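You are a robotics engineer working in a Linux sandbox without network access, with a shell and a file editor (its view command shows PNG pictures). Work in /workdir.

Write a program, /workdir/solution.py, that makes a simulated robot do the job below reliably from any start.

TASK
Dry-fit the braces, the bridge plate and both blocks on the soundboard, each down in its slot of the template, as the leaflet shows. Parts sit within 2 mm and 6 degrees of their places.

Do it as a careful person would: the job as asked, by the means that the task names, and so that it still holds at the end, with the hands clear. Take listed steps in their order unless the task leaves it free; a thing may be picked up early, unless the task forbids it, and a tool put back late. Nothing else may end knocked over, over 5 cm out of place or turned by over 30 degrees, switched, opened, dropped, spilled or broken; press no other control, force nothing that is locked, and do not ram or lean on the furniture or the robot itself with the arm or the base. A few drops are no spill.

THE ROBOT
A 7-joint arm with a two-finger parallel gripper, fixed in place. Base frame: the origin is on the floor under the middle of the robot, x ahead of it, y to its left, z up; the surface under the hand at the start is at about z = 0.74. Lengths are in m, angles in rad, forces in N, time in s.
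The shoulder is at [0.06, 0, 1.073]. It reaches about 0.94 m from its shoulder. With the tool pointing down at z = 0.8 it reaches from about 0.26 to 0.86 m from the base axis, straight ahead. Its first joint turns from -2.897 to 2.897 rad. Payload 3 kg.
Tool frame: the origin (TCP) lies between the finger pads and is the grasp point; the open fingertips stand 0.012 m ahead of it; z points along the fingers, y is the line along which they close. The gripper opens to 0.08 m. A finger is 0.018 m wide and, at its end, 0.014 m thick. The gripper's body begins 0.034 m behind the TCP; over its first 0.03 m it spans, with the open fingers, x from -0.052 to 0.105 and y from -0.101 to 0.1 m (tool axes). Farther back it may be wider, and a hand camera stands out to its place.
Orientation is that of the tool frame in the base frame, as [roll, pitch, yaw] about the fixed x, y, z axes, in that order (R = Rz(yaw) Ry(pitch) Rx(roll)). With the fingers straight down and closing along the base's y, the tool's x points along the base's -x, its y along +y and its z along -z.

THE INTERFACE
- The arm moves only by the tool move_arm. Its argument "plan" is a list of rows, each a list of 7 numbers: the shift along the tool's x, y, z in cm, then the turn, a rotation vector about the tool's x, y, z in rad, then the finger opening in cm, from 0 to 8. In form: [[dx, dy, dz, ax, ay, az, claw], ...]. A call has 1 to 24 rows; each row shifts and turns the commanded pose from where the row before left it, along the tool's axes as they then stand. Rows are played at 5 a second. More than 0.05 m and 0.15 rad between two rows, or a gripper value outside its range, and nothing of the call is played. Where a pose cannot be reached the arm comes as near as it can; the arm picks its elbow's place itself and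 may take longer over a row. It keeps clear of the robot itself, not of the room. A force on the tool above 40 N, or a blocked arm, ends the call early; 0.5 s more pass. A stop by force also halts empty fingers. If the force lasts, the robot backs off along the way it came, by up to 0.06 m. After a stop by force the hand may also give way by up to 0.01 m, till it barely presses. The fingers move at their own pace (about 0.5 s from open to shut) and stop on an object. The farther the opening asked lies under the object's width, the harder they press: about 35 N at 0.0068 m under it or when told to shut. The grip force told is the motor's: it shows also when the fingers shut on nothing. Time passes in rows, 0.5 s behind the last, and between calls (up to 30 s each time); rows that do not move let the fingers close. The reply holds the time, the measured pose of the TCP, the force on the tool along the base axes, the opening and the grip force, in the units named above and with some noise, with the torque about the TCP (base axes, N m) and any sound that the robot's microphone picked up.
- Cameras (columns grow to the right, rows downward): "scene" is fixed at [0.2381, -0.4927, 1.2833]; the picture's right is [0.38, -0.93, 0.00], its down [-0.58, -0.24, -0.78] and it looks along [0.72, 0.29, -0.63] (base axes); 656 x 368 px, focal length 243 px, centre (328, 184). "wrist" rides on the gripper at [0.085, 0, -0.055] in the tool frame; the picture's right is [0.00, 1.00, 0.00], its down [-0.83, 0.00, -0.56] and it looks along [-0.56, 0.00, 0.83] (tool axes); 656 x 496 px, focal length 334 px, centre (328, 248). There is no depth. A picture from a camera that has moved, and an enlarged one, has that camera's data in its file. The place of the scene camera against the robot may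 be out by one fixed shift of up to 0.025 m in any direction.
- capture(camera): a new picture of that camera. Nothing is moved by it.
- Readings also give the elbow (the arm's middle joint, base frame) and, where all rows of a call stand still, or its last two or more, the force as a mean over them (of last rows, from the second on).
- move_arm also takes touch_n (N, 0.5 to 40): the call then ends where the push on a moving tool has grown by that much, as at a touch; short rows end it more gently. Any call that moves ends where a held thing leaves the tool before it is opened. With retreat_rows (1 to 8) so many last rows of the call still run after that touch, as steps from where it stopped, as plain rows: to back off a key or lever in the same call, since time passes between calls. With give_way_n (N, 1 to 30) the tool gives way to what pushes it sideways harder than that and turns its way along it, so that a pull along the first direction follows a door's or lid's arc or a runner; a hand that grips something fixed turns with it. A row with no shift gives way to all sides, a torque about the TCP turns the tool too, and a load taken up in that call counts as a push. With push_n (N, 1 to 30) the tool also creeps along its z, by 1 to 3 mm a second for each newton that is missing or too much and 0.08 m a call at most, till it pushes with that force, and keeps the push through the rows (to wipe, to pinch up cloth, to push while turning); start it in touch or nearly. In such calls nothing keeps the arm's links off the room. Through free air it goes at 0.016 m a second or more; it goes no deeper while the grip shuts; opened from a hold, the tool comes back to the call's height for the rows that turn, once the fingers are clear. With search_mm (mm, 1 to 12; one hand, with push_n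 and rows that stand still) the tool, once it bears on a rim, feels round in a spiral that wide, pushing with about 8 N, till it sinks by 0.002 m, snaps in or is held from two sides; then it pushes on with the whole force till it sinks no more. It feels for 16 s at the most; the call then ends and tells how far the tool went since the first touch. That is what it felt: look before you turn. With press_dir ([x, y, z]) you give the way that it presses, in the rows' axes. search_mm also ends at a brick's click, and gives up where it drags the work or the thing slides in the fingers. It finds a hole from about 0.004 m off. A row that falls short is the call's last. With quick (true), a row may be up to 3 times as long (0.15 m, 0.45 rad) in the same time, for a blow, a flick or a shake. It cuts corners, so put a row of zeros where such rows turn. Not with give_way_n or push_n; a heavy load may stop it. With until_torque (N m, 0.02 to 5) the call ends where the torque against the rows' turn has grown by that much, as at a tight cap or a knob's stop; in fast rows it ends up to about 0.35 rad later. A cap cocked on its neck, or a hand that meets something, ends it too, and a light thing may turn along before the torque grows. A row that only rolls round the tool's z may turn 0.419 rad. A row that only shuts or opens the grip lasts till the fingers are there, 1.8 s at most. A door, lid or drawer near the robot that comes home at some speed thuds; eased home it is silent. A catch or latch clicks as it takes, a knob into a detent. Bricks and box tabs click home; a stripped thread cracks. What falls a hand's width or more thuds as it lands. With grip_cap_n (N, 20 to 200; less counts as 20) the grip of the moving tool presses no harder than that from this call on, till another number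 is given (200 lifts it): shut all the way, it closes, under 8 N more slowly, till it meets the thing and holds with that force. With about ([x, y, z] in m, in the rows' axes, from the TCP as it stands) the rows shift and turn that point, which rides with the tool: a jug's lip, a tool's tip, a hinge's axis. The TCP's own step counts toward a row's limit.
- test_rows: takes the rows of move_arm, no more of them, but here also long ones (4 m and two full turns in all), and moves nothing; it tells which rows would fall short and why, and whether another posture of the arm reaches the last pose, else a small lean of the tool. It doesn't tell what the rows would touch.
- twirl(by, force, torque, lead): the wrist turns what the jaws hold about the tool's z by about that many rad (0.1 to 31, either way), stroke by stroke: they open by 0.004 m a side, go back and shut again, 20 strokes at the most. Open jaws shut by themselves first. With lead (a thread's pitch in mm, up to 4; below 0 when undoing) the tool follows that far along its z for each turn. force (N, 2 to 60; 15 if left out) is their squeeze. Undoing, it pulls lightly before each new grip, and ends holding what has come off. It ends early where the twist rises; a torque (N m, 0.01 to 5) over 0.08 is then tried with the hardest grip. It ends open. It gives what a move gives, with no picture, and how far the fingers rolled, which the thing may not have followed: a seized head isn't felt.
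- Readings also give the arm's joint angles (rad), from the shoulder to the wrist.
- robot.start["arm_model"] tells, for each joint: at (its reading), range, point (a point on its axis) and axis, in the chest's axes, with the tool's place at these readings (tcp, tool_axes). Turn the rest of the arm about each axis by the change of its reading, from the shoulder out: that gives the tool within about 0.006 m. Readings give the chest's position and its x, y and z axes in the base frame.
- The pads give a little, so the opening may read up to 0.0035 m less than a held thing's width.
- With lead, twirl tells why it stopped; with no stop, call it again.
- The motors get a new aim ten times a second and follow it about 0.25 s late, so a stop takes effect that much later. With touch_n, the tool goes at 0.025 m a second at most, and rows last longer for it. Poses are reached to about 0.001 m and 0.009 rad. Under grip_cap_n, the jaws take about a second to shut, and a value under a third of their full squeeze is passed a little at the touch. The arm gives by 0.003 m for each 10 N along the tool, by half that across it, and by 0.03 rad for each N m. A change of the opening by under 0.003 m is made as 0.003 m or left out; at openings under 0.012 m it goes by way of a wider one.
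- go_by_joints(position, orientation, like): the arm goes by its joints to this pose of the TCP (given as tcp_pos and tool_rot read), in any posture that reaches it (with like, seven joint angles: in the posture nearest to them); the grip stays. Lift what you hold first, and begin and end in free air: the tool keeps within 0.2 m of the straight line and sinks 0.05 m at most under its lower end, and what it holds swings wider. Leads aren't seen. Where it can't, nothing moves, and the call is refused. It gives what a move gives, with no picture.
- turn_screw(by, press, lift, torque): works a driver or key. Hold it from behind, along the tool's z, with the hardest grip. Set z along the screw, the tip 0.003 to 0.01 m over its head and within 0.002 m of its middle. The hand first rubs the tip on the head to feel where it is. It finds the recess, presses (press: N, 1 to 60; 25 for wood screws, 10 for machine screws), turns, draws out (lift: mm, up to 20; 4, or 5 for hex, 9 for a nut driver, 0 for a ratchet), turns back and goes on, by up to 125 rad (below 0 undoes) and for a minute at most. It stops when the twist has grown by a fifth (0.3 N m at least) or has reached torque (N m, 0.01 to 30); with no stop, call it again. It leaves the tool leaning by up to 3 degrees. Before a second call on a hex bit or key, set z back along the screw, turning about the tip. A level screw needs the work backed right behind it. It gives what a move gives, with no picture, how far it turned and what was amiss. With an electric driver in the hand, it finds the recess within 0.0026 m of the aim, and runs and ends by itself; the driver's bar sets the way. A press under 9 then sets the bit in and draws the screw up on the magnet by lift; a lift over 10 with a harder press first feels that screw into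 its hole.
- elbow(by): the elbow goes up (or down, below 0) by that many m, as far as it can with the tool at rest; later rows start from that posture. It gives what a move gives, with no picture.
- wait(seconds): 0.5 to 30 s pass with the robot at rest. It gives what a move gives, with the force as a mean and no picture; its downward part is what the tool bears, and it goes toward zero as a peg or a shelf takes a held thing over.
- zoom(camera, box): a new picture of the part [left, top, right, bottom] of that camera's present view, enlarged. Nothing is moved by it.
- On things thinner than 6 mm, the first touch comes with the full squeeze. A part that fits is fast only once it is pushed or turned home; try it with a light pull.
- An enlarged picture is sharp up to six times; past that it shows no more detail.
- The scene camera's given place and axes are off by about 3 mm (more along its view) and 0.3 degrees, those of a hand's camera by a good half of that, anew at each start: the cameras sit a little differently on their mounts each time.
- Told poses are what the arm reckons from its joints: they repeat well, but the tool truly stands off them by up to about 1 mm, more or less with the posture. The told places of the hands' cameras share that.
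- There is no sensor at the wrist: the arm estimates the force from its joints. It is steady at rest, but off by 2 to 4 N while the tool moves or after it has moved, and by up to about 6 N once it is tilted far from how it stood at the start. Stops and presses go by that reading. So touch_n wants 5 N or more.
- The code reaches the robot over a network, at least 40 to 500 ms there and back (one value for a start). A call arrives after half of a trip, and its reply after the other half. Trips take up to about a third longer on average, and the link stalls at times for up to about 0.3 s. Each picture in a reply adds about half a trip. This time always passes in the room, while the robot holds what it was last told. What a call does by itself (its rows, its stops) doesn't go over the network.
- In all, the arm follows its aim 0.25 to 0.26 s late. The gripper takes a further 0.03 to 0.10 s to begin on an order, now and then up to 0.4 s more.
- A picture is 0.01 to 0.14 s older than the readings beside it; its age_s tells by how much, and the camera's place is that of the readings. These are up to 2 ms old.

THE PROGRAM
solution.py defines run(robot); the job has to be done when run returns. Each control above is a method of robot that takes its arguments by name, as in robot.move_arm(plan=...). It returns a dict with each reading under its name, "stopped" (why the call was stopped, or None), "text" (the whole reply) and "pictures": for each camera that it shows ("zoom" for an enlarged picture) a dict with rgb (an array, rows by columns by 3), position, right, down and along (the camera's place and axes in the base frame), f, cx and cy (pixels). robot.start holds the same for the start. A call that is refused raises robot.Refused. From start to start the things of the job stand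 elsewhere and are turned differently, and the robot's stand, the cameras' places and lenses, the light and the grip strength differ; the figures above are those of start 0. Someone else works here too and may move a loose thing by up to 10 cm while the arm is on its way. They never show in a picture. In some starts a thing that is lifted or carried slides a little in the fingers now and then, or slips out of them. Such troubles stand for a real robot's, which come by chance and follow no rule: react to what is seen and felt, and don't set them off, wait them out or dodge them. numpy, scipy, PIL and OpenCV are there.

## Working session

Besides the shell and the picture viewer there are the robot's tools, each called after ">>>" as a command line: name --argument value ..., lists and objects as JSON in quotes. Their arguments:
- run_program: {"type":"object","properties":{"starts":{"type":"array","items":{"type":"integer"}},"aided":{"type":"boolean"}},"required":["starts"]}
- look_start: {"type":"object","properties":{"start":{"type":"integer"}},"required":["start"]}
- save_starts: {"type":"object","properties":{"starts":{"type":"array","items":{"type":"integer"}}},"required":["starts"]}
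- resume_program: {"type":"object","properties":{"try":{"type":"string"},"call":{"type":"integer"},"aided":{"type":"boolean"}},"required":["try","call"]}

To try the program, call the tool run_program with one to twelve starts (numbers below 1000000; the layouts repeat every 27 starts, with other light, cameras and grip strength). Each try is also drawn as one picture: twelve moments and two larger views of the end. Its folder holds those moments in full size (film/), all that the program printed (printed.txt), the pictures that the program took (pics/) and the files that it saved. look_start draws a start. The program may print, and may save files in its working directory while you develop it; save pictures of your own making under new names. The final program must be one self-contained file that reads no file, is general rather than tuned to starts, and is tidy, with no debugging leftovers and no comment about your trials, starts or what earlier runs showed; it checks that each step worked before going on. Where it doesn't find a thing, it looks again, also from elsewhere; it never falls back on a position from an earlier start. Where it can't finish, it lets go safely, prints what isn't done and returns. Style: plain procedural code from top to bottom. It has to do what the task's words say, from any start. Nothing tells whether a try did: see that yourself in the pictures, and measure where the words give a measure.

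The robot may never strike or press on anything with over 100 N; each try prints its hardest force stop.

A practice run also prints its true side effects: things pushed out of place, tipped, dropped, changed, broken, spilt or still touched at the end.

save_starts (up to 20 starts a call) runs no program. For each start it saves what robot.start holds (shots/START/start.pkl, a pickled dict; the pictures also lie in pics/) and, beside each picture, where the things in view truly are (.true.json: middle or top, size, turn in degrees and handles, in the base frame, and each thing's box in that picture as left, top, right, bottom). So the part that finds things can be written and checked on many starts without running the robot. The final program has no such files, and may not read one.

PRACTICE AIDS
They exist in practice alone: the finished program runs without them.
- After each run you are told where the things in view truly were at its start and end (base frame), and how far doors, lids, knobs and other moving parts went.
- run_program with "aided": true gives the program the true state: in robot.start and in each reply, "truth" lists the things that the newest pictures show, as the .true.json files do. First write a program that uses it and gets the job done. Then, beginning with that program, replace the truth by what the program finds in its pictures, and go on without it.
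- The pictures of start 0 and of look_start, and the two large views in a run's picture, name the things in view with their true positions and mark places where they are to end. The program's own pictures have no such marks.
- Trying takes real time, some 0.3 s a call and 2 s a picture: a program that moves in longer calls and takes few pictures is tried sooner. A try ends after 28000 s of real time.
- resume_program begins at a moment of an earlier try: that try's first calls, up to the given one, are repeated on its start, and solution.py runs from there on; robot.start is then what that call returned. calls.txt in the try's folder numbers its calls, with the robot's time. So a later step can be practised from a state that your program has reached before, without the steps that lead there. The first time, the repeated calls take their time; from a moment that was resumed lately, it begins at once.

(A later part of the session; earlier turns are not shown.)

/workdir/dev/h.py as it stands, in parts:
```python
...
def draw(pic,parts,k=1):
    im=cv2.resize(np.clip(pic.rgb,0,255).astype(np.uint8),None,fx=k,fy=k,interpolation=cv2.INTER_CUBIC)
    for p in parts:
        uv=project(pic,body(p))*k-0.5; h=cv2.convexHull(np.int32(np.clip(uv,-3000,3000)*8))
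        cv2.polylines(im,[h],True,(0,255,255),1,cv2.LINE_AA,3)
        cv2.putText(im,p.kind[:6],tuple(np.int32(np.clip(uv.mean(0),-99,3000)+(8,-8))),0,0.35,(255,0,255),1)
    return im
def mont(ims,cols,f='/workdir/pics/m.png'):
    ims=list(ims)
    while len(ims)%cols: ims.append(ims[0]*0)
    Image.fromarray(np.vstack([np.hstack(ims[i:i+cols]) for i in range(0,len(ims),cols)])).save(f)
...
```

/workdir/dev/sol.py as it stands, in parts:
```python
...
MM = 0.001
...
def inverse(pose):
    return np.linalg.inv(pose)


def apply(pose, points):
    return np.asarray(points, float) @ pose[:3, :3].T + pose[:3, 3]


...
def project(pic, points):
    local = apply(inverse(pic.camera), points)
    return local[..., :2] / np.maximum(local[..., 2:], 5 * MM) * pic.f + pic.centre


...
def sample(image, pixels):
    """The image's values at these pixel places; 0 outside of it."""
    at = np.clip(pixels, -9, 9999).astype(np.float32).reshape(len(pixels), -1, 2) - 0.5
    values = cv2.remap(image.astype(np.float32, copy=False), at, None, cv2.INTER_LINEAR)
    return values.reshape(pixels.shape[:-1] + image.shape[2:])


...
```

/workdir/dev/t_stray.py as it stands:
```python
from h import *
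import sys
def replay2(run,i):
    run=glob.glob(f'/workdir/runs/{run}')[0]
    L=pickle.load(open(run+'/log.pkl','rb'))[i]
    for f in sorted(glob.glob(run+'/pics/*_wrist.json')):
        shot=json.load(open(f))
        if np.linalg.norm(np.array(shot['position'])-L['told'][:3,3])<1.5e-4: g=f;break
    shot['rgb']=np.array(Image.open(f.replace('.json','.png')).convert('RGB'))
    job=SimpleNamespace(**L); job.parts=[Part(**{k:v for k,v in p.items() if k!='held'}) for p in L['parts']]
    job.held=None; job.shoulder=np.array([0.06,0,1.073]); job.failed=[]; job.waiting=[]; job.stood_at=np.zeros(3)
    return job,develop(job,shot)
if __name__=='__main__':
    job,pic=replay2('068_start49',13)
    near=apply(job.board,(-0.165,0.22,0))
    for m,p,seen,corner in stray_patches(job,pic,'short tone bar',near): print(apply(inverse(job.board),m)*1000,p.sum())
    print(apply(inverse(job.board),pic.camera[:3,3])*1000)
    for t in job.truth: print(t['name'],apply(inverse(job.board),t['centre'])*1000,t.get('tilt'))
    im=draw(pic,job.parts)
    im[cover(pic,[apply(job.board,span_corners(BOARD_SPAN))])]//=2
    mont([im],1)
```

```bash
cd /workdir && python3 dev/sm.py 700 '072_*' | cut -c1-760; for s in 62 64 72 76; do echo == $s; grep -B4 -A2 "STOP<1:" runs/072_start$s/log.txt | cut -c1-210; done
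```

```text
== 072_start59
  0 ('bridge plate', 0, 77, 0) plan tail[-9.5|0 180.0 0] 0.66 False p5 plan bridge[-49.7|0 172.0 0] 2.15 True p6 p7 held [1.6 0.5 0 | 0 0 -0.2] 0.87 1.00 [1 1] down [-0.6 -0.1 3.5 | -0.1 -0.2 -0.1] p8 seated bridge T(lowe [-30 210] z-21/-9 t0) [-0.2 -0.4 0 | 0 0 -0.2] 0.78 0.33 1.00 
  17 ('tail block', 0, 207, 0) plan tail[0|0 180.0 0] 0.00 True p58 p59 held [0.5 0.2 0 | 0 0 -0.2] 0.63 1.00 [1 1] down [0.4 -0.2 -0.5 | -0.1 0 -0.2] p60 seated tail b T(shor [-24 -54] z0/-55 t0) [-0.4 0.3 -0.1 | 0 0 0.5] 0.69 0.76 1.00 
  end bad: [('bridge', 'long [ 5 49] z0/10 t0'), ('tail b', 'shor [-24 -54] z0/-55 t0')] 00 cpu 144 s
  ok 0.61 0.57 0.59 0.73 0.50 0.42 0.51 0.63 0.49 0.64 0.71 0.89 0.20 0.60 0.48 0.90
== 072_start62
  0 ('bridge plate', 0, 77, 0) plan bridge[-52.9|0 156.0 0] 34.15 False p5 plan bridge[0|0 180.0 0] 0.21 True p6 p7 held [0.1 -0.6 0 | 0 0 0] 0.84 1.00 [1 1] down [-0.4 -0.3 4.0 | -0.2 0 -0.4] p8 seated bridge T(lowe [ 23 199] z-21/-9 t0) [-0.1 -0.1 0 | 0 0 0.1] 0.28 0.34 1.00 
  11 ('transverse bar', 0, -122, 0) plan transverse[9.8|-180.0 0 0] 0.22 True p40 p41 held [-0.4 -0.2 0 | 0 0 0] 0.80 1.00 [1 1] down [-0.2 0.9 2.3 | 0.6 0.4 -0.3] STOP<3: the force on the tool passed its limit at > feel [-0.5 -0.1 -0.5] p42 seated transv T(tran [-1 -1] z0/0 t0) [0 -0.1 0 | 0 0 0.3] 0.55 0.60 1.00 
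  12 ('cedar brace', 52, -91, 90) plan cedar[0|-180.0 0 0] 0.36 True p43 STOP<13: the held thing left the tool; the command> TROUBLE 0.00 p44 p45 found cedar brace [77.1 -72.0 3.0 | 0 0 24.1] True p46 p47 found cedar brace [-90.8 -283.0 -21.0 | 0 0 45.3] False p48   back? 0.61 1.00 p49 p50 found cedar brace lying on its side [-85.1 -276.2 -21.0 | 0 0 137.0] False p51 p52 found cedar brace lying on its side [-150.1 -318.6 -21.0 | 0 0 134.7] False p53 p54 found cedar brace [-143.0 -314.0 -21.0 | 0 0 135.1] False p55   back? 1.00 0.64 plan cedar[7.7|-180.0 0 0] 1.29 True p56 STOP<7: the held thing left the tool; the commande> TROUBLE 0.00 p57 p58 found cedar brace [0.7 -315.2 -21.0 | 0 0 138.1] False
  17 ('tail block', 0, 207, 0) plan tail[9.5|0 180.0 0] 0.81 True p75 p76 held [-0.1 0.1 0 | 0 0 0.2] 0.77 1.00 [1 1] down [0.3 0.3 0.8 | 0.1 -0.1 -0.3] p77 seated tail b T(shor [24 53] z0/-55 t0) [0.1 -0.3 0 | 0 0 -0.1] 0.43 0.75 1.00 
  end bad: [('bridge', 'long [ 4 48] z0/10 t0'), ('tail b', 'shor [24 53] z0/-55 t0')] 00 cpu 166 s
  ok 0.59 0.68 0.38 0.76 0.61 0.59 0.57 0.53 0.72 0.39 0.42 0.44 0.36 0.27
== 072_start63
  0 ('bridge plate', 0, 77, 0) plan bridge[-49.7|0 172.0 0] 3.92 True p5 p6 held [-0.1 0.3 0 | 0 0 0.4] 0.84 1.00 [1 1] down [-0.3 -1.1 5.0 | 0.1 0.1 0] p7 seated bridge T(uppe [ 25 189] z-21/-9 t0) [0.4 -0.1 0 | 0 0 0.2] 0.54 0.34 1.00 
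  16 ('neck block', 0, -172, 0) plan neck[9.5|-180.0 0 0] 0.75 True p55 p56 held [0 1.2 0 | 0 0 0.2] 0.62 0.99 [1 1] down [0.4 0.1 0.3 | -0.1 0 -0.1] p57 seated neck b T(neck [ 1 -1] z0/0 t0) [1.5 -0.9 -0.1 | 0 0 0.2] 1.86 0.55 1.00 
  17 ('tail block', 0, 207, 0) plan tail[-20.7|0 172.0 0] 2.76 True p58 p59 held [-1.7 -0.2 0 | 0 0 -0.3] 0.67 1.00 [1 1] down [-0.3 -0.4 0 | 0.3 0.3 0] p60 seated tail b T(shor [-23 -53] z0/-55 t0) [0.7 0.7 0 | 0 0 0.5] 1.21 0.75 1.00 
  end bad: [('bridge', 'long [ 6 49] z0/10 t0'), ('tail b', 'shor [-23 -53] z0/-55 t0')] 00 cpu 125 s
  ok 0.65 0.72 0.65 0.79 0.55 0.45 0.59 0.50 0.68 0.53 0.66 0.46 0.73 0.53 0.46
== 072_start64
  0 ('bridge plate', 0, 77, 0) plan bridge[-41.7|0 172.0 0] 2.10 True p5 STOP<21: the held thing left the tool; the command> TROUBLE 0.00 p6 p7 found bridge plate [6.6 9.0 3.0 | 0 0 0.3] True p8 p9 found bridge plate [-209.4 399.9 -20.9 | 0 0 -0.1] False plan bridge[0|0 180.0 0] -0.05 True p10 STOP<1: the force on the tool passed its limit at > p11 held [0.6 -0.6 0 | 0 0 -0.1] 0.84 0.99 [1 1] down [-0.5 -0.6 3.7 | 0.2 0 -0.2] p12 seated bridge T(brid [1 0] z0/0 t0) [-0.2 0 0 | 0 0 0] 0.19 0.34 1.00 
  end bad: [('bridge', 'long [ 6 49] z0/10 t0'), ('tail b', 'shor [-23 -53] z0/-55 t0')] 00 cpu 140 s
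  ok 0.72 0.77 0.59 0.76 0.40 0.70 0.23 0.52 0.60 0.58 0.46 0.38 0.60 0.54 0.58 0.67 0.68
== 072_start65
  end bad: [('bridge', 'long [ 5 49] z0/10 t0'), ('tail b', 'shor [-24 -53] z0/-55 t0')] 00 cpu 134 s
  ok 0.43 0.30 0.61 0.36 0.66 0.58 0.60 0.50 0.45 0.48 0.46 0.42 0.49 0.74 0.50 0.49 0.42 0.75
== 072_start70
  0 ('bridge plate', 0, 77, 0) plan bridge[-49.7|0 172.0 0] 3.67 True p8 p9 held [1.2 0 0 | 0 0 -0.4] 0.84 1.00 [1 1] down [0.2 0 4.4 | 0.1 0.1 0.2] p10 seated bridge T(lowe [ 95 202] z-21/-9 t0) [-0.2 -0.3 0 | 0 0 0.2] 0.61 0.34 1.00 
  9 ('finger brace', -79.55, 33.59, 45) plan finger[0|-180.0 0 0] 0.38 True p36 TROUBLE 0.00 p37 p38 found finger brace [-264.2 -175.5 -20.9 | 0 0 165.6] False p39   back? 1.00 0.64 plan finger[-15.4|0 180.0 0] 1.91 True p40 p41 held [-0.5 0.1 0 | 0 0 0] 0.17 1.00 [1 0] down [0.6 -0.5 -0.7 | 0.1 0.2 -0.3] p42 seated finger T(fing [0 1] z0/0 t0) [-0.5 0.3 0 | 0 0 0] 0.57 0.55 1.00 
  16 ('neck block', 0, -172, 0) plan neck[20.7|-179.6 0 12.6] 2.31 True p61 p62 held [-0.7 0.1 0 | 0 0 0] 0.64 0.98 [1 1] down [-0.9 0.2 -0.3 | -0.2 0.1 0] p63 seated neck b T(neck [0 0] z0/0 t0) [0.7 -1.0 -0.2 | 0 0 0.7] 1.59 0.60 1.00 
  17 ('tail block', 0, 207, 0) plan tail[6.0|-173.9 0 46.6] 15.49 False p64 plan tail[0|0 180.0 0] 0.26 True p65 p66 held [-0.5 -0.3 0 | 0 0 -0.1] 0.68 1.00 [1 1] down [0.1 -0.1 2.9 | -0.4 -0.1 0] feel [-1.6 -1.7 -0.3] p67 seated tail b T(shor [24 53] z0/-55 t0) [0.2 -0.3 -0.1 | 0 0 0.3] 0.50 0.75 1.00 
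  end bad: [('bridge', 'long [ 5 49] z0/10 t0'), ('tail b', 'shor [24 53] z0/-55 t0')] 00 cpu 131 s
  ok 0.45 0.73 0.64 0.59 0.59 0.59 0.66 0.60 0.64 0.64 0.65 0.41 0.49 0.45
== 072_start72
  0 ('bridge plate', 0, 77, 0) plan bridge[-51.3|0 164.0 0] 31.62 False p5 plan bridge[0|0 180.0 0] 0.47 True p6 p7 held [0.2 -0.5 0 | 0 0 0] 0.85 0.99 [1 1] down [-0.5 -0.7 4.0 | -0.2 0.1 0] p8 seated bridge T(lowe [-94 210] z-21/-9 t0) [-0.2 -0.2 0 | 0 0 -0.2] 0.55 0.34 1.00 
  1 ('lower cross brace', -30.05, 30.05, -45) p9 plan lower[48.0|-180.0 0 0] 1.03 True p10 not confirmed p11 p12 found cross brace [-156.6 265.6 -21.0 | 0 0 3.5] False p13   back? 0.99 0.48 p14 plan lower[-94.3|0 -172.0 0] 2.72 True p15 p16 held [-0.4 -0.1 0 | 0 0 0.1] 0.37 1.00 [1 0] down [-0.3 0.2 0.6 | 0.5 0.2 -0.1] feel [ 0.1 -0.1  0. ] p17 seated lower  T(lowe [0 2] z0/0 t0) [0.5 -0.2 0.1 | 0 0 -0.1] 0.63 0.61 0.98 
  2 ('upper cross brace', 30.05, 30.05, -135) plan upper[64.0|-180.0 0 0] 1.75 True p18 p19 held [0.6 0.3 0 | 0 0 -0.2] 0.63 0.89 [0 1] down [0.5 -0.1 6.0 | -0.5 -0.2 0.1] feel [-1.7 -0.3  5.5] feel [-1.3 -0.6  4.7] p20 held [0.1 0.1 0 | 0 0 -0.2] 0.64 1.00 [0 1] down [0 0 7.4 | -0.2 0 0.1] feel [-1.7 -0.3  4.3] feel [-1.3  0.3  4. ] p21 seated upper  T(uppe [-2 -1] z0/0 t0) [-0.3 -0.4 0 | 0 0 0.1] 0.64 0.57 1.00 
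  6 ('finger brace', 79.55, 33.59, -45) plan finger[0|0 180.0 0] 0.46 True p31 STOP<6: the held thing left the tool; the commande> TROUBLE 0.00 p32 p33 found finger brace [-91.9 -223.0 -21.0 | 0 0 9.1] False p34   back? 0.82 0.43 plan finger[0|0 180.0 0] 1.90 True p35 p36 held [0.1 -0.6 0 | 0 0 -0.2] 0.45 1.00 [1 1] down [0.4 -0.1 0.2 | -0.3 0.1 0] p37 seated finger T(fing [0 2] z0/0 t0) [-0.1 0.3 0 | 0 0 0.2] 0.45 0.55 1.00 
  10 ('finger brace', -107.83, 61.87, 45) no plan p47 p48 found finger brace [-92.0 -223.3 -21.0 | 0 0 9.1] False p49   back? 0.85 0.46 no plan p50 p51 found finger brace [-92.1 -223.0 -21.0 | 0 0 9.3] False p52   back? 0.84 0.43 no plan p53 p54 found finger brace [-116.1 -226.2 -21.0 | 0 0 9.3] False p55   back? 0.98 0.55 plan finger[0|-104.1 -104.1 -37.9] 23.49 False p56 TROUBLE 55.80 p57 p58 found finger brace [-116.0 -226.3 -21.0 | 0 0 9.3] False p59   back? 0.96 0.57 plan finger[0|-104.1 -104.1 -37.9] 23.33 False p60 TROUBLE 0.00 p61 p62 found finger brace [-124.6 -218.5 -21.0 | 0 0 1.0] False p63   back? 0.60 0.38 no plan p64 p65 found finger brace [-144.8 -219.1 -21.0 | 0 0 -179.8] False p6
  ok 0.48 0.61 0.47 0.39 0.69 0.55
== 072_start73
  0 ('bridge plate', 0, 77, 0) plan bridge[-45.7|0 172.0 0] 2.11 True p5 p6 held [1.2 -0.9 0 | 0 0 0.4] 0.83 1.00 [1 1] down [0.1 0.1 5.8 | -0.1 0 -0.1] p7 held [0.8 0.1 0 | 0 0 0] 0.82 1.00 [1 1] down [0.7 0 5.5 | -0.1 0 0.4] p8 seated bridge T(brid [0 1] z0/0 t0) [0.3 -0.3 0 | 0 0 0.2] 0.58 0.34 1.00 
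  5 ('finger brace', 107.83, 61.87, -45) plan finger[0|-180.0 0 0] 4.17 True p22 not confirmed plan finger[-15.4|0 180.0 0] 1.45 True p23 p24 held [-0.4 0.6 0 | 0 0 0] 0.47 1.00 [1 0] down [0 0.5 1.8 | -0.1 -0.3 -0.1] feel [-1.9  0.3 -0.6] p25 seated finger T(fing [1 0] z0/0 t0) [0.4 0.4 0 | 0 0 0] 0.64 0.54 1.00 
  6 ('finger brace', 79.55, 33.59, -45) plan finger[0|0 180.0 0] 0.36 True p26 p27 held [-1.9 0.3 0 | 0 0 0] 0.44 0.90 [1 1] down [0.5 -0.4 5.1 | -0.1 -0.1 -0.1] feel [-1.5  0.6  1.8] feel [-0.3  0.8  1.6] p28 seated finger T(fing [-1  1] z0/0 t0) [0.3 0.4 0 | 0 0 0.1] 0.58 0.54 1.00 
  end bad: [('bridge', 'long [ 5 50] z0/10 t0'), ('tail b', 'shor [25 52] z0/-55 t0')] 00 cpu 135 s
  ok 0.45 0.55 0.74 0.59 0.63 0.65 0.56 0.38 0.65 0.65 0.65 0.91 0.45 1.04 1.14
== 072_start75
  0 ('bridge plate', 0, 77, 0) plan bridge[-24.0|0 180.0 0] 0.69 True p5 p6 held [-0.2 -0.1 0 | 0 0 0.3] 0.75 1.00 [1 0] down [-1.2 -0.5 4.9 | 0.2 0 -0.3] p7 seated bridge T(lowe [ 11 200] z-21/-9 t0) [0.1 -0.2 0 | 0 0 -0.2] 0.58 0.34 1.00 
  end bad: [('bridge', 'long [ 7 51] z0/10 t0'), ('tail b', 'shor [-23 -52] z0/-55 t0')] 00 cpu 140 s
  ok 0.44 0.73 0.77 0.59 0.67 0.62 0.48 0.67 0.50 0.59 0.64 0.83 0.58 0.73 0.49 0.33 0.60
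== 072_start76
  0 ('bridge plate', 0, 77, 0) plan tail[0|0 180.0 0] 0.00 False p5 TROUBLE 16.90 p6 p7 found tail block [-267.8 -435.9 -21.0 | 0 0 90.5] False plan bridge[-44.9|0 156.0 0] 37.56 False p8 plan bridge[0|0 180.0 0] 0.21 True p9 STOP<1: the force on the tool passed its limit at > p10 held [0.2 0.4 0 | 0 0 0.1] 0.86 1.00 [1 1] down [-0.8 0 4.0 | 0 -0.1 0] p11 seated bridge T(brid [0 0] z0/0 t0) [0.2 -0.1 0 | 0 0 -0.2] 0.44 0.34 1.00 
  2 ('upper cross brace', 30.05, 30.05, -135) plan upper[64.0|-180.0 0 0] 1.77 True p16 TROUBLE 0.00 p17 p18 found cross brace [3.4 287.2 -21.0 | 0 0 1.8] False p19   back? 0.99 0.53 p20 plan upper[64.0|-180.0 0 0] 1.80 True p21 p22 held [-0.8 0.3 0 | 0 0 0] 0.60 1.00 [0 1] down [-0.6 0.2 0.1 | 0.1 0.1 -0.1] p23 seated upper  T(uppe [0 0] z0/0 t0) [-0.2 0.3 0.1 | 0 0 0] 0.35 0.56 1.00 
  13 ('cedar brace', -52, -91, 90) plan cedar[-1.7|179.6 0 12.6] 1.43 True p54 p55 held [1.7 1.0 0 | 0 0 0] 0.41 1.00 [0 1] down [0.4 0.1 1.5 | -0.2 0.1 0] feel [-0.7  0.1 -0.3] p56 seated cedar  T(ceda [1 0] z0/2 t3) [0.8 0.3 0 | 0 0 2.7] 1.49 0.57 1.00 
  16 ('neck block', 0, -172, 0) plan neck[-15.5|0 150.0 0] 16.73 False p63 STOP<5: the held thing left the tool; the commande> TROUBLE 0.00 p64 p65 found neck block lying on its side [108.4 -257.4 -21.0 | 0 0 22.1] False p66 p67 found neck block lying on its side [-29.0 -360.1 -21.0 | 0 0 0] False p68 p69 found neck block [-59.7 -399.6 -21.0 | 0 0 135.3] False plan neck[0|-180.0 0 0] 0.26 True p70 p71 held [-0.1 0 0 | 0 0 0.2] 0.61 1.00 [1 1] down [-0.4 0.3 -0.6 | -0.1 0 -0.1] p72 seated neck b T(neck [0 0] z0/0 t0) [-0.2 -0.5 -0.1 | 0 0 0.1] 0.63 0.60 1.00 
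  end bad: [('bridge', 'long [ 5 49] z0/10 t0'), ('cedar ', 'ceda [1 0] z0/2 t3'), ('tail b', 'shor [24 54] z0/-55 t0')] 00 cpu 180 s
  ok 0.68 0.71 0.71 0.65 0.48 0.45 0.67 0.66 0.45 0.36 0.82 0.38 0.46 0.73
== 072_start77
  0 ('bridge plate', 0, 77, 0) plan bridge[-44.9|0 156.0 0] 32.35 False p5 plan bridge[0|0 180.0 0] 0.47 True p6 p7 held [0.7 -0.1 0 | 0 0 -0.1] 0.85 0.99 [1 1] down [-0.3 -0.4 3.4 | 0.1 0 0.3] p8 seated bridge T(lowe [ 60 195] z-21/-9 t0) [-0.6 2.0 0 | 0 0 -0.1] 2.29 0.34 1.00 p9 p10 found bridge plate [-0.5 78.0 3.0 | 0 0 0] True p11 seated bridge T(lowe [ 60 195] z-21/-9 t0) [-0.3 0.2 0 | 0 0 0] 0.32 0.34 1.00 
  8 ('finger brace', -51.27, 5.3, 45) plan finger[-4.8|179.6 0 12.6] 11.12 True p34 p35 held [11.0 -0.8 0 | 0 0 0.1] 0.69 1.00 [0 1] TROUBLE 6.00 p36 p37 found finger brace [-238.6 -199.9 -21.0 | 0 0 44.7] False p38   back? 1.00 0.57 plan finger[0|-180.0 0 0] 0.61 True p39 not confirmed plan finger[0|0 180.0 0] 0.00 True p40 p41 held [-0.4 0.1 0 | 0 0 0] 0.40 1.00 [1 0] down [0.4 -0.3 -0.1 | 0 -0.1 -0.1] p42 seated finger T(fing [ 0 -1] z0/0 t0) [-0.4 -0.2 0 | 0 0 0.2] 0.46 0.55 1.00 
  16 ('neck block', 0, -172, 0) plan neck[0|-180.0 0 0] 0.05 True p65 p66 held [0.1 0 0 | 0 0 0] 0.66 0.99 [1 1] down [-0.6 0.2 -0.1 | -0.2 0.1 0] p67 seated neck b T(neck [-1  0] z0/0 t0) [-0.6 -1.0 -0.1 | 0 0 0.4] 1.42 0.60 1.00 
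  17 ('tail block', 0, 207, 0) plan tail[-25.0|0 150.0 0] 17.22 False p68 plan tail[0|0 180.0 0] 0.26 True p69 p70 held [0.2 0.6 0 | 0 0 -0.2] 0.67 0.99 [1 1] down [-0.4 0.1 0 | -0.3 -0.3 -0.1] p71 seated tail b T(shor [-24 -53] z0/-55 t0) [-1.0 -0.1 -0.1 | 0 0 0.4] 1.12 0.75 1.00 
  end bad: [('bridge', 'long [ 5 49] z0/10 t0'), ('tail b', 'shor [-24 -53] z0/-55 t0')] 00 cpu 152 s
  ok 0.33 0.54 0.56 0.38 0.70 0.68 0.54 0.61 0.63 0.32 0.86 0.42 0.57 0.69
== 072_start79
  0 ('bridge plate', 0, 77, 0) plan neck[0|0 180.0 0] 0.00 False p5 plan bridge[-49.7|0 172.0 0] 2.20 True p6 p7 held [0.8 1.2 0 | 0 0 0] 0.84 1.00 [1 1] down [0.3 0.8 3.6 | -0.1 -0.1 0.3] p8 seated bridge T(lowe [-15 195] z-21/-9 t0) [0.1 -0.3 0 | 0 0 0.2] 0.56 0.34 1.00 
  7 ('finger brace', 51.27, 5.3, -45) plan finger[0|-180.0 0 0] 0.25 True p28 TROUBLE 0.00 p29 p30 found finger brace [-285.0 -209.5 -21.0 | 0 0 -179.5] False p31   back? 1.00 0.57 plan finger[0|-180.0 0 0] 0.22 True p32 p33 held [1.0 -0.1 0 | 0 0 -0.1] 0.45 1.00 [1 1] down [-0.1 0 -0.1 | 0 0.1 0.1] p34 seated finger T(fing [-1  1] z0/0 t0) [-0.2 -0.1 0 | 0 0 0.3] 0.32 0.54 1.00 
  17 ('tail block', 0, 207, 0) plan tail[25.0|-173.9 0 46.6] 16.80 False p62 plan tail[0|-180.0 0 0] 0.26 True p63 p64 held [-0.1 -0.2 0 | 0 0 -0.1] 0.68 1.00 [1 1] down [0.5 0.7 2.3 | -0.2 -0.3 -0.1] feel [-1.5  1.5  0.5] p65 seated tail b T(shor [25 53] z0/-55 t0) [0.3 -0.6 -0.1 | 0 0 0.3] 0.80 0.75 1.00 
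  end bad: [('bridge', 'long [ 4 48] z0/10 t0'), ('tail b', 'shor [25 53] z0/-55 t0')] 00 cpu 156 s
  ok 0.62 0.75 0.62 0.63 0.63 0.62 0.50 0.86 0.52 0.58 0.54 0.50 0.53 0.63 0.83
== 62
== 64
  pic 10
    #47 t=114.0 move 4 {'touch_n': 8} -> [455.8 315.3 770.4] op=38.4 g=0 F=[ 2.  1. -2.] q=[ 1.   0.5 -0.2  2.3  0.3  0.3  0.4] e=[ 20  17 131]  
    #48 t=116.6 move 10 {'touch_n': 8} -> [455.3 315.  751.3] op=38.4 g=0 F=[ 2. -0.  1.] q=[ 0.9  0.5 -0.2  2.3  0.4  0.3  0.4] e=[ 21  17 130]  
    #49 t=117.4 move 1  -> [455.7 314.9 751.4] op=33.8 g=0 F=[ 2.  0. -2.] q=[ 0.9  0.5 -0.2  2.3  0.4  0.3  0.4] e=[ 21  17 130] STOP stopped in row 1: the force on the tool passed its limit at 40 N (the readi
STOP<1: the force on the tool passed its limit at >
    #50 t=118.7 move 1  -> [455.8 314.9 751.2] op=28.9 g=30 F=[ 1.  0. -2.] q=[ 0.9  0.5 -0.2  2.3  0.4  0.3  0.4] e=[ 21  17 130]  
    #51 t=120.0 move 3  -> [454.6 315.8 775.3] op=28.9 g=30 F=[ 2.  0. -4.] q=[ 1.   0.5 -0.2  2.3  0.3  0.4  0.4] e=[ 19  16 131]  
== 72
    #294 t=898.1 wait 0 {'seconds': 1} -> [ 501.2 -310.8  762.2] op=0.0 g=30 F=[ -9. -10.  13.] q=[-0.6  0.6 -0.   2.2  0.   0.4 -1.3] e=[ 25 -13 129]  
    #295 t=899.0 move 1  -> [ 501.3 -310.8  762.1] op=0.0 g=30 F=[-7. -9. 12.] q=[-0.6  0.6 -0.   2.2  0.   0.4 -1.3] e=[ 25 -13 129]  
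TROUBLE 0.00
    #296 t=900.8 move 1  -> [ 501.4 -307.9  760.1] op=13.3 g=1 F=[-1.  2.  2.] q=[-0.6  0.6 -0.   2.2  0.   0.4 -1.3] e=[ 25 -13 129] STOP stopped in row 1: the force on the tool passed its limit at 40 N (the r
STOP<1: the force on the tool passed its limit at >
    #297 t=902.5 move 5  -> [ 501.3 -307.8  804.6] op=12.9 g=0 F=[-0.  2.  1.] q=[-0.6  0.4 -0.   2.3  0.   0.4 -1.3] e=[ 23 -11 132]  
    #298 t=906.4 move 16  -> [ 553.2 -324.2  926.4] op=80.0 g=0 F=[-0.  1.  2.] q=[-0.5  0.7 -0.2  1.4  0.1  1.6 -0.1] e=[ 28 -12 126]  
== 76
  pic 9
    #48 t=133.9 move 4 {'touch_n': 8} -> [ 428.3 -279.8  771. ] op=38.5 g=0 F=[ 0. -1. -0.] q=[-0.6  0.4 -0.1  2.5  0.1  0.3 -1.6] e=[ 22 -11 133]  
    #49 t=136.5 move 10 {'touch_n': 8} -> [ 428.2 -280.4  752.2] op=38.2 g=0 F=[-1.  0.  3.] q=[-0.6  0.5 -0.1  2.5  0.1  0.2 -1.6] e=[ 23 -12 131]  
    #50 t=137.3 move 1  -> [ 427.9 -280.4  752.2] op=34.6 g=0 F=[-1. -1.  2.] q=[-0.6  0.5 -0.1  2.5  0.1  0.2 -1.6] e=[ 23 -12 131] STOP stopped in row 1: the force on the tool passed its limit at 40 N (the re
STOP<1: the force on the tool passed its limit at >
    #51 t=138.3 move 1  -> [ 427.9 -280.4  752.2] op=28.9 g=26 F=[-1. -1. -0.] q=[-0.6  0.5 -0.1  2.5  0.1  0.2 -1.6] e=[ 23 -12 131]  
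    #52 t=139.6 move 4  -> [ 429.2 -279.9  776.6] op=28.9 g=26 F=[-1. -0. -0.] q=[-0.6  0.4 -0.1  2.5  0.1  0.3 -1.6] e=[ 22 -10 133]  
```

```bash
cd /workdir && awk '/slot \(.finger brace., -107/,0' runs/072_start72/log.txt | grep -v "  stray" | cut -c1-150 | sed 's/ q=\[[^]]*\] e=\[[^]]*\]//' | head -120; cd dev; cat > t_stray2.py <<EOF
from t_stray import *
ims=[]
for i in (33,48,55,62):
    job,pic=replay2('072_start72',i)
    ims.append(draw(pic,job.parts))
mont(ims,2)
EOF
python3 t_stray2.py
```

```text
slot ('finger brace', -107.83, 61.87, 45)
no plan
    #221 t=623.9 move 23  -> [ 572.6 -309.2  780.9] op=0.0 g=30 F=[1. 1. 0.]  
    #222 t=627.2 move 24 {'touch_n': 6} -> [ 572.5 -309.2  769.6] op=0.0 g=30 F=[-0.  1.  1.] S
    #223 t=629.7 move 9 {'touch_n': 25} -> [ 546.9 -312.9  768.5] op=0.0 g=30 F=[2. 1. 0.]  
    #224 t=631.4 move 5  -> [ 547.1 -312.7  813.5] op=0.0 g=30 F=[-0.  1. -1.]  
    #225 t=636.5 move 22  -> [ 606.9 -326.7  925.1] op=80.0 g=0 F=[0. 1. 3.]  
  pic 47
    #227 t=639.7 move 5  -> [ 606.2 -329.1  840. ] op=80.0 g=0 F=[1. 0. 3.]  
  pic 48
found finger brace [-92.0 -223.3 -21.0 | -0.0 0.0 9.1] False
    #229 t=645.3 move 20  -> [ 575.7 -331.4  832.5] op=80.0 g=0 F=[0. 1. 1.]  
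  pic 49
  back? 0.85 0.46
no plan
    #231 t=673.2 move 5  -> [ 572.3 -309.1  781.4] op=0.0 g=30 F=[0. 2. 2.]  
    #232 t=677.0 move 24 {'touch_n': 6} -> [ 571.8 -309.2  769.3] op=0.0 g=31 F=[1. 1. 2.] STOP
    #233 t=679.5 move 9 {'touch_n': 25} -> [ 547.2 -314.3  768.3] op=0.0 g=30 F=[1. 0. 1.]  
    #234 t=681.2 move 5  -> [ 547.4 -313.9  813.4] op=0.0 g=30 F=[1. 0. 0.]  
    #235 t=686.3 move 22  -> [ 606.3 -328.8  926.3] op=80.0 g=0 F=[-1.  1.  3.]  
  pic 50
    #237 t=689.3 move 6  -> [ 606.8 -329.5  816.7] op=80.0 g=0 F=[0. 0. 2.]  
  pic 51
found finger brace [-92.1 -223.0 -21.0 | -0.0 0.0 9.3] False
    #239 t=694.6 move 20  -> [ 575.5 -331.2  832.6] op=80.0 g=0 F=[0. 1. 0.]  
  pic 52
  back? 0.84 0.43
no plan
    #241 t=723.0 move 5  -> [ 572.3 -309.7  781.4] op=0.0 g=28 F=[ 0.  0. -0.]  
    #242 t=727.9 move 24 {'touch_n': 6} -> [ 572.6 -309.7  763.4] op=0.0 g=28 F=[-1.  1.  2.] S
    #243 t=730.3 move 9 {'touch_n': 25} -> [ 546.2 -313.   763.4] op=0.0 g=28 F=[ 2. -0.  4.]  
    #244 t=732.0 move 5  -> [ 546.5 -313.2  806.8] op=0.0 g=28 F=[0. 1. 0.]  
    #245 t=737.1 move 22  -> [ 605.9 -328.9  925.2] op=79.6 g=0 F=[1. 0. 3.]  
  pic 53
    #247 t=740.5 move 6  -> [ 580.3 -333.6  816.4] op=79.6 g=0 F=[-0.  2.  3.]  
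  pic 54
found finger brace [-116.1 -226.2 -21.0 | 0.0 0.0 9.3] False
    #249 t=746.2 move 21  -> [ 551.4 -334.1  832.1] op=79.6 g=0 F=[ 1. -0.  2.]  
  pic 55
  back? 0.98 0.55
plan finger brace [0.0 -7.7 16.5 | -104.1 -104.1 -37.9] 23.49 False
    #251 t=756.6 move 24  -> [ 550.  -321.5  832.8] op=55.8 g=0 F=[1. 1. 2.]  
    #252 t=757.8 move 3  -> [ 549.  -319.9  810.6] op=55.8 g=0 F=[2. 1. 2.]  
  pic 56
    #254 t=765.0 move 4 {'touch_n': 8} -> [ 548.7 -318.9  775.7] op=55.8 g=0 F=[1. 1. 1.]  
    #255 t=767.6 move 10 {'touch_n': 8} -> [ 549.4 -320.   763.4] op=55.8 g=0 F=[2. 0. 2.] STOP
TROUBLE 55.80
    #256 t=768.9 move 1  -> [ 548.5 -319.6  764.2] op=61.6 g=0 F=[ 1. -0.  3.]  
    #257 t=770.6 move 5  -> [ 549.2 -319.2  808. ] op=61.6 g=0 F=[ 1.  2. -1.]  
    #258 t=773.8 move 12  -> [ 582.4 -332.4  926. ] op=79.6 g=0 F=[-0.  0.  1.]  
  pic 57
    #260 t=776.9 move 6  -> [ 581.2 -333.   816.7] op=79.6 g=0 F=[ 0. -0.  2.]  
  pic 58
found finger brace [-116.0 -226.3 -21.0 | 0.0 0.0 9.3] False
    #262 t=782.7 move 21  -> [ 551.1 -334.1  831.9] op=79.6 g=0 F=[1. 1. 0.]  
  pic 59
  back? 0.96 0.57
plan finger brace [0.0 -7.7 16.5 | -104.1 -104.1 -37.9] 23.33 False
    #264 t=792.9 move 24  -> [ 548.9 -321.3  832.5] op=55.8 g=0 F=[0. 2. 2.]  
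    #265 t=794.4 move 3  -> [ 549.2 -319.2  810.1] op=55.8 g=0 F=[1. 2. 2.]  
  pic 60
    #267 t=801.3 move 4 {'touch_n': 8} -> [ 549.3 -320.2  775.7] op=55.8 g=0 F=[1. 2. 2.]  
    #268 t=803.9 move 10 {'touch_n': 8} -> [ 549.  -321.5  755.9] op=55.8 g=0 F=[2. 1. 2.]  
    #269 t=805.2 move 1  -> [ 548.5 -320.8  755.7] op=0.0 g=30 F=[1. 2. 1.]  
TROUBLE 0.00
    #270 t=806.5 move 1  -> [ 548.2 -321.4  755.7] op=53.8 g=0 F=[-0. -1.  2.]  
    #271 t=808.2 move 5  -> [ 548.6 -320.2  800.5] op=54.2 g=0 F=[2. 2. 2.]  
    #272 t=811.3 move 12  -> [ 582.  -332.8  925.9] op=80.0 g=0 F=[ 1. -0.  2.]  
  pic 61
    #274 t=814.2 move 5  -> [ 573.4 -324.7  840.3] op=80.0 g=0 F=[-0.  1.  3.]  
  pic 62
found finger brace [-124.6 -218.5 -21.0 | -0.0 -0.0 1.0] False
    #276 t=819.8 move 20  -> [ 540.2 -327.   833.1] op=80.0 g=0 F=[0. 1. 2.]  
  pic 63
  back? 0.60 0.38
no plan
    #278 t=855.5 move 24  -> [ 539.9 -312.2  832. ] op=0.0 g=30 F=[1. 1. 0.]  
    #279 t=857.0 move 4  -> [ 540.2 -310.5  782.7] op=0.0 g=30 F=[-0. -1.  1.]  
    #280 t=861.7 move 24 {'touch_n': 6} -> [ 539.2 -310.5  766. ] op=0.0 g=30 F=[0. 1. 2.] STOP
    #281 t=864.2 move 9 {'touch_n': 25} -> [ 515.1 -311.   765.8] op=0.0 g=30 F=[2. 1. 3.]  
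    #282 t=865.9 move 5  -> [ 514.3 -310.9  809.7] op=0.0 g=30 F=[0. 1. 1.]  
    #283 t=869.8 move 16  -> [ 573.3 -323.3  926.1] op=80.0 g=0 F=[1. 1. 3.]  
  pic 64
    #285 t=872.9 move 5  -> [ 553.9 -324.8  839.4] op=80.0 g=0 F=[-1.  1.  3.]  
  pic 65
found finger brace [-144.8 -219.1 -21.0 | 0.0 -0.0 -179.8] False
    #287 t=878.5 move 20  -> [ 518.7 -327.3  832.5] op=80.0 g=0 F=[-0.  1.  1.]  
  pic 66
  back? 0.68 0.34
plan finger brace [15.4 -0.0 16.8 | -180.0 0.0 0.0] 10.26 True
    #289 t=885.9 move 9  -> [ 503.6 -305.6  811.5] op=33.9 g=0 F=[1. 1. 1.]  
  pic 67
    #291 t=892.4 move 4 {'touch_n': 8} -> [ 503.9 -303.7  775.7] op=33.9 g=0 F=[-1.  1.  0.]  
    #292 t=895.1 move 10 {'touch_n': 8} -> [ 503.  -304.2  755.9] op=33.9 g=0 F=[0. 1. 2.]  
    #293 t=896.5 move 1  -> [ 501.2 -310.8  762.3] op=0.0 g=30 F=[ -9. -10.  13.]  
    #294 t=898.1 wait 0 {'seconds': 1} -> [ 501.2 -310.8  762.2] op=0.0 g=30 F=[ -9. -10.  13.]
    #295 t=899.0 move 1  -> [ 501.3 -310.8  762.1] op=0.0 g=30 F=[-7. -9. 12.]  
TROUBLE 0.00
    #296 t=900.8 move 1  -> [ 501.4 -307.9  760.1] op=13.3 g=1 F=[-1.  2.  2.] STOP stopped in 
STOP<1: the force on the tool passed its limit at >
    #297 t=902.5 move 5  -> [ 501.3 -307.8  804.6] op=12.9 g=0 F=[-0.  2.  1.]  
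    #298 t=906.4 move 16  -> [ 553.2 -324.2  926.4] op=80.0 g=0 F=[-0.  1.  2.]  
  pic 68
    #300 t=909.4 move 5  -> [ 565.8 -326.9  840.7] op=80.0 g=0 F=[-1.  0.  2.]  
  pic 69
found finger brace [-130.2 -219.9 -21.0 | -0.0 -0.0 -1.2] False
    #302 t=914.7 move 19  -> [ 533.5 -328.7  832.1] op=80.0 g=0 F=[1. 0. 1.]  
  pic 70
  back? 0.66 0.33
plan finger brace [0.0 -7.7 16.5 | -104.1 -104.1 -37.9] 23.66 False
    #304 t=924.4 move 24  -> [ 534.  -314.5  832.3] op=56.2 g=0 F=[0. 0. 2.]  
    #305 t=925.7 move 3  -> [ 533.5 -314.   810.6] op=56.2 g=0 F=[1. 2. 2.]  
  pic 71
    #307 t=932.0 move 4 {'touch_n': 8} -> [ 533.5 -313.   775.5] op=56.2 g=0 F=[0. 1. 2.]  
    #308 t=934.5 move 10 {'touch_n': 8} -> [ 533.5 -313.3  764. ] op=56.2 g=0 F=[0. 1. 3.] STOP
TROUBLE 56.20
    #309 t=935.9 move 1  -> [ 533.5 -313.3  764. ] op=62.0 g=0 F=[0. 1. 2.]  
    #310 t=937.6 move 5  -> [ 532.9 -313.   809.2] op=62.0 g=0 F=[-0.  0.  1.]  
    #311 t=941.1 move 14  -> [ 567.  -325.6  926.2] op=80.0 g=0 F=[1. 0. 3.]  
  pic 72
```

View /workdir/pics/m.png

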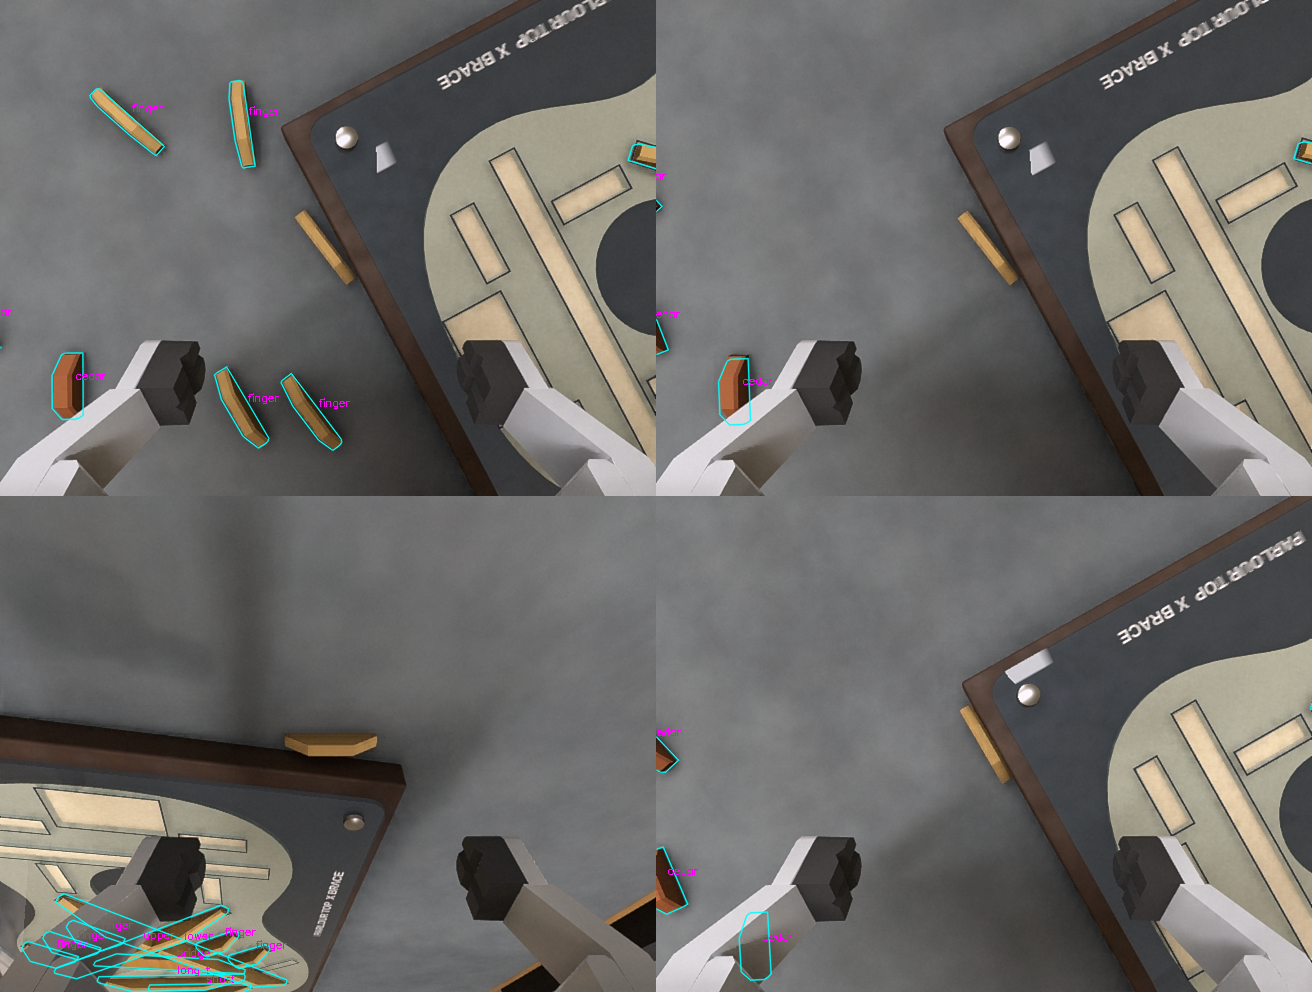

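```bash
cd /workdir/dev; cat > t_edge.py <<'EOF'
from t_stray import *
def top(job,pic,z,x0,x1,y0,y1,k=8):
    xs,ys=np.meshgrid(np.arange(x0,x1,1/k),np.arange(y0,y1,1/k))
    P=apply(job.board,np.dstack([xs,ys,0*xs+z])*MM)
    im=np.clip(sample(pic.rgb*1.5,project(pic,P)),0,255).astype(np.uint8).copy()
    for x in range(int(np.ceil(x0/5))*5,x1,5):
        cv2.line(im,((x-x0)*k,0),((x-x0)*k,14),(255,255,0)); cv2.putText(im,str(x),((x-x0)*k-12,26),0,0.3,(255,255,0))
    for y in range(int(np.ceil(y0/5))*5,y1,5):
        cv2.line(im,(0,(y-y0)*k),(14,(y-y0)*k),(255,255,0)); cv2.putText(im,str(y),(16,(y-y0)*k+3),0,0.3,(255,255,0))
    return im
ims=[]
for run,i,z,box_ in (('072_start72',62,-3,(-175,-125,-230,-180)),('072_start72',55,-3,(-175,-125,-230,-180)),('072_start72',55,-21,(-175,-125,-230,-180)),
                   ('068_start49',13,-3,(-175,-125,210,260)),('068_start49',10,-3,(-175,-125,210,260)),('072_start72',33,-3,(-175,-125,-230,-180))):
    job,pic=replay2(run,i); print(apply(inverse(job.board),pic.camera[:3,3])*1000); ims.append(top(job,pic,z,*box_))
mont(ims,3)
EOF
python3 t_edge.py
```

```text
[-125.5 -220.6  173.2]
[ -97.4 -336.9  117.9]
[ -97.4 -336.9  117.9]
[-169.   228.3  147.9]
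[-165.   221.8  148.2]
[ -91.2 -222.7  172.9]
```

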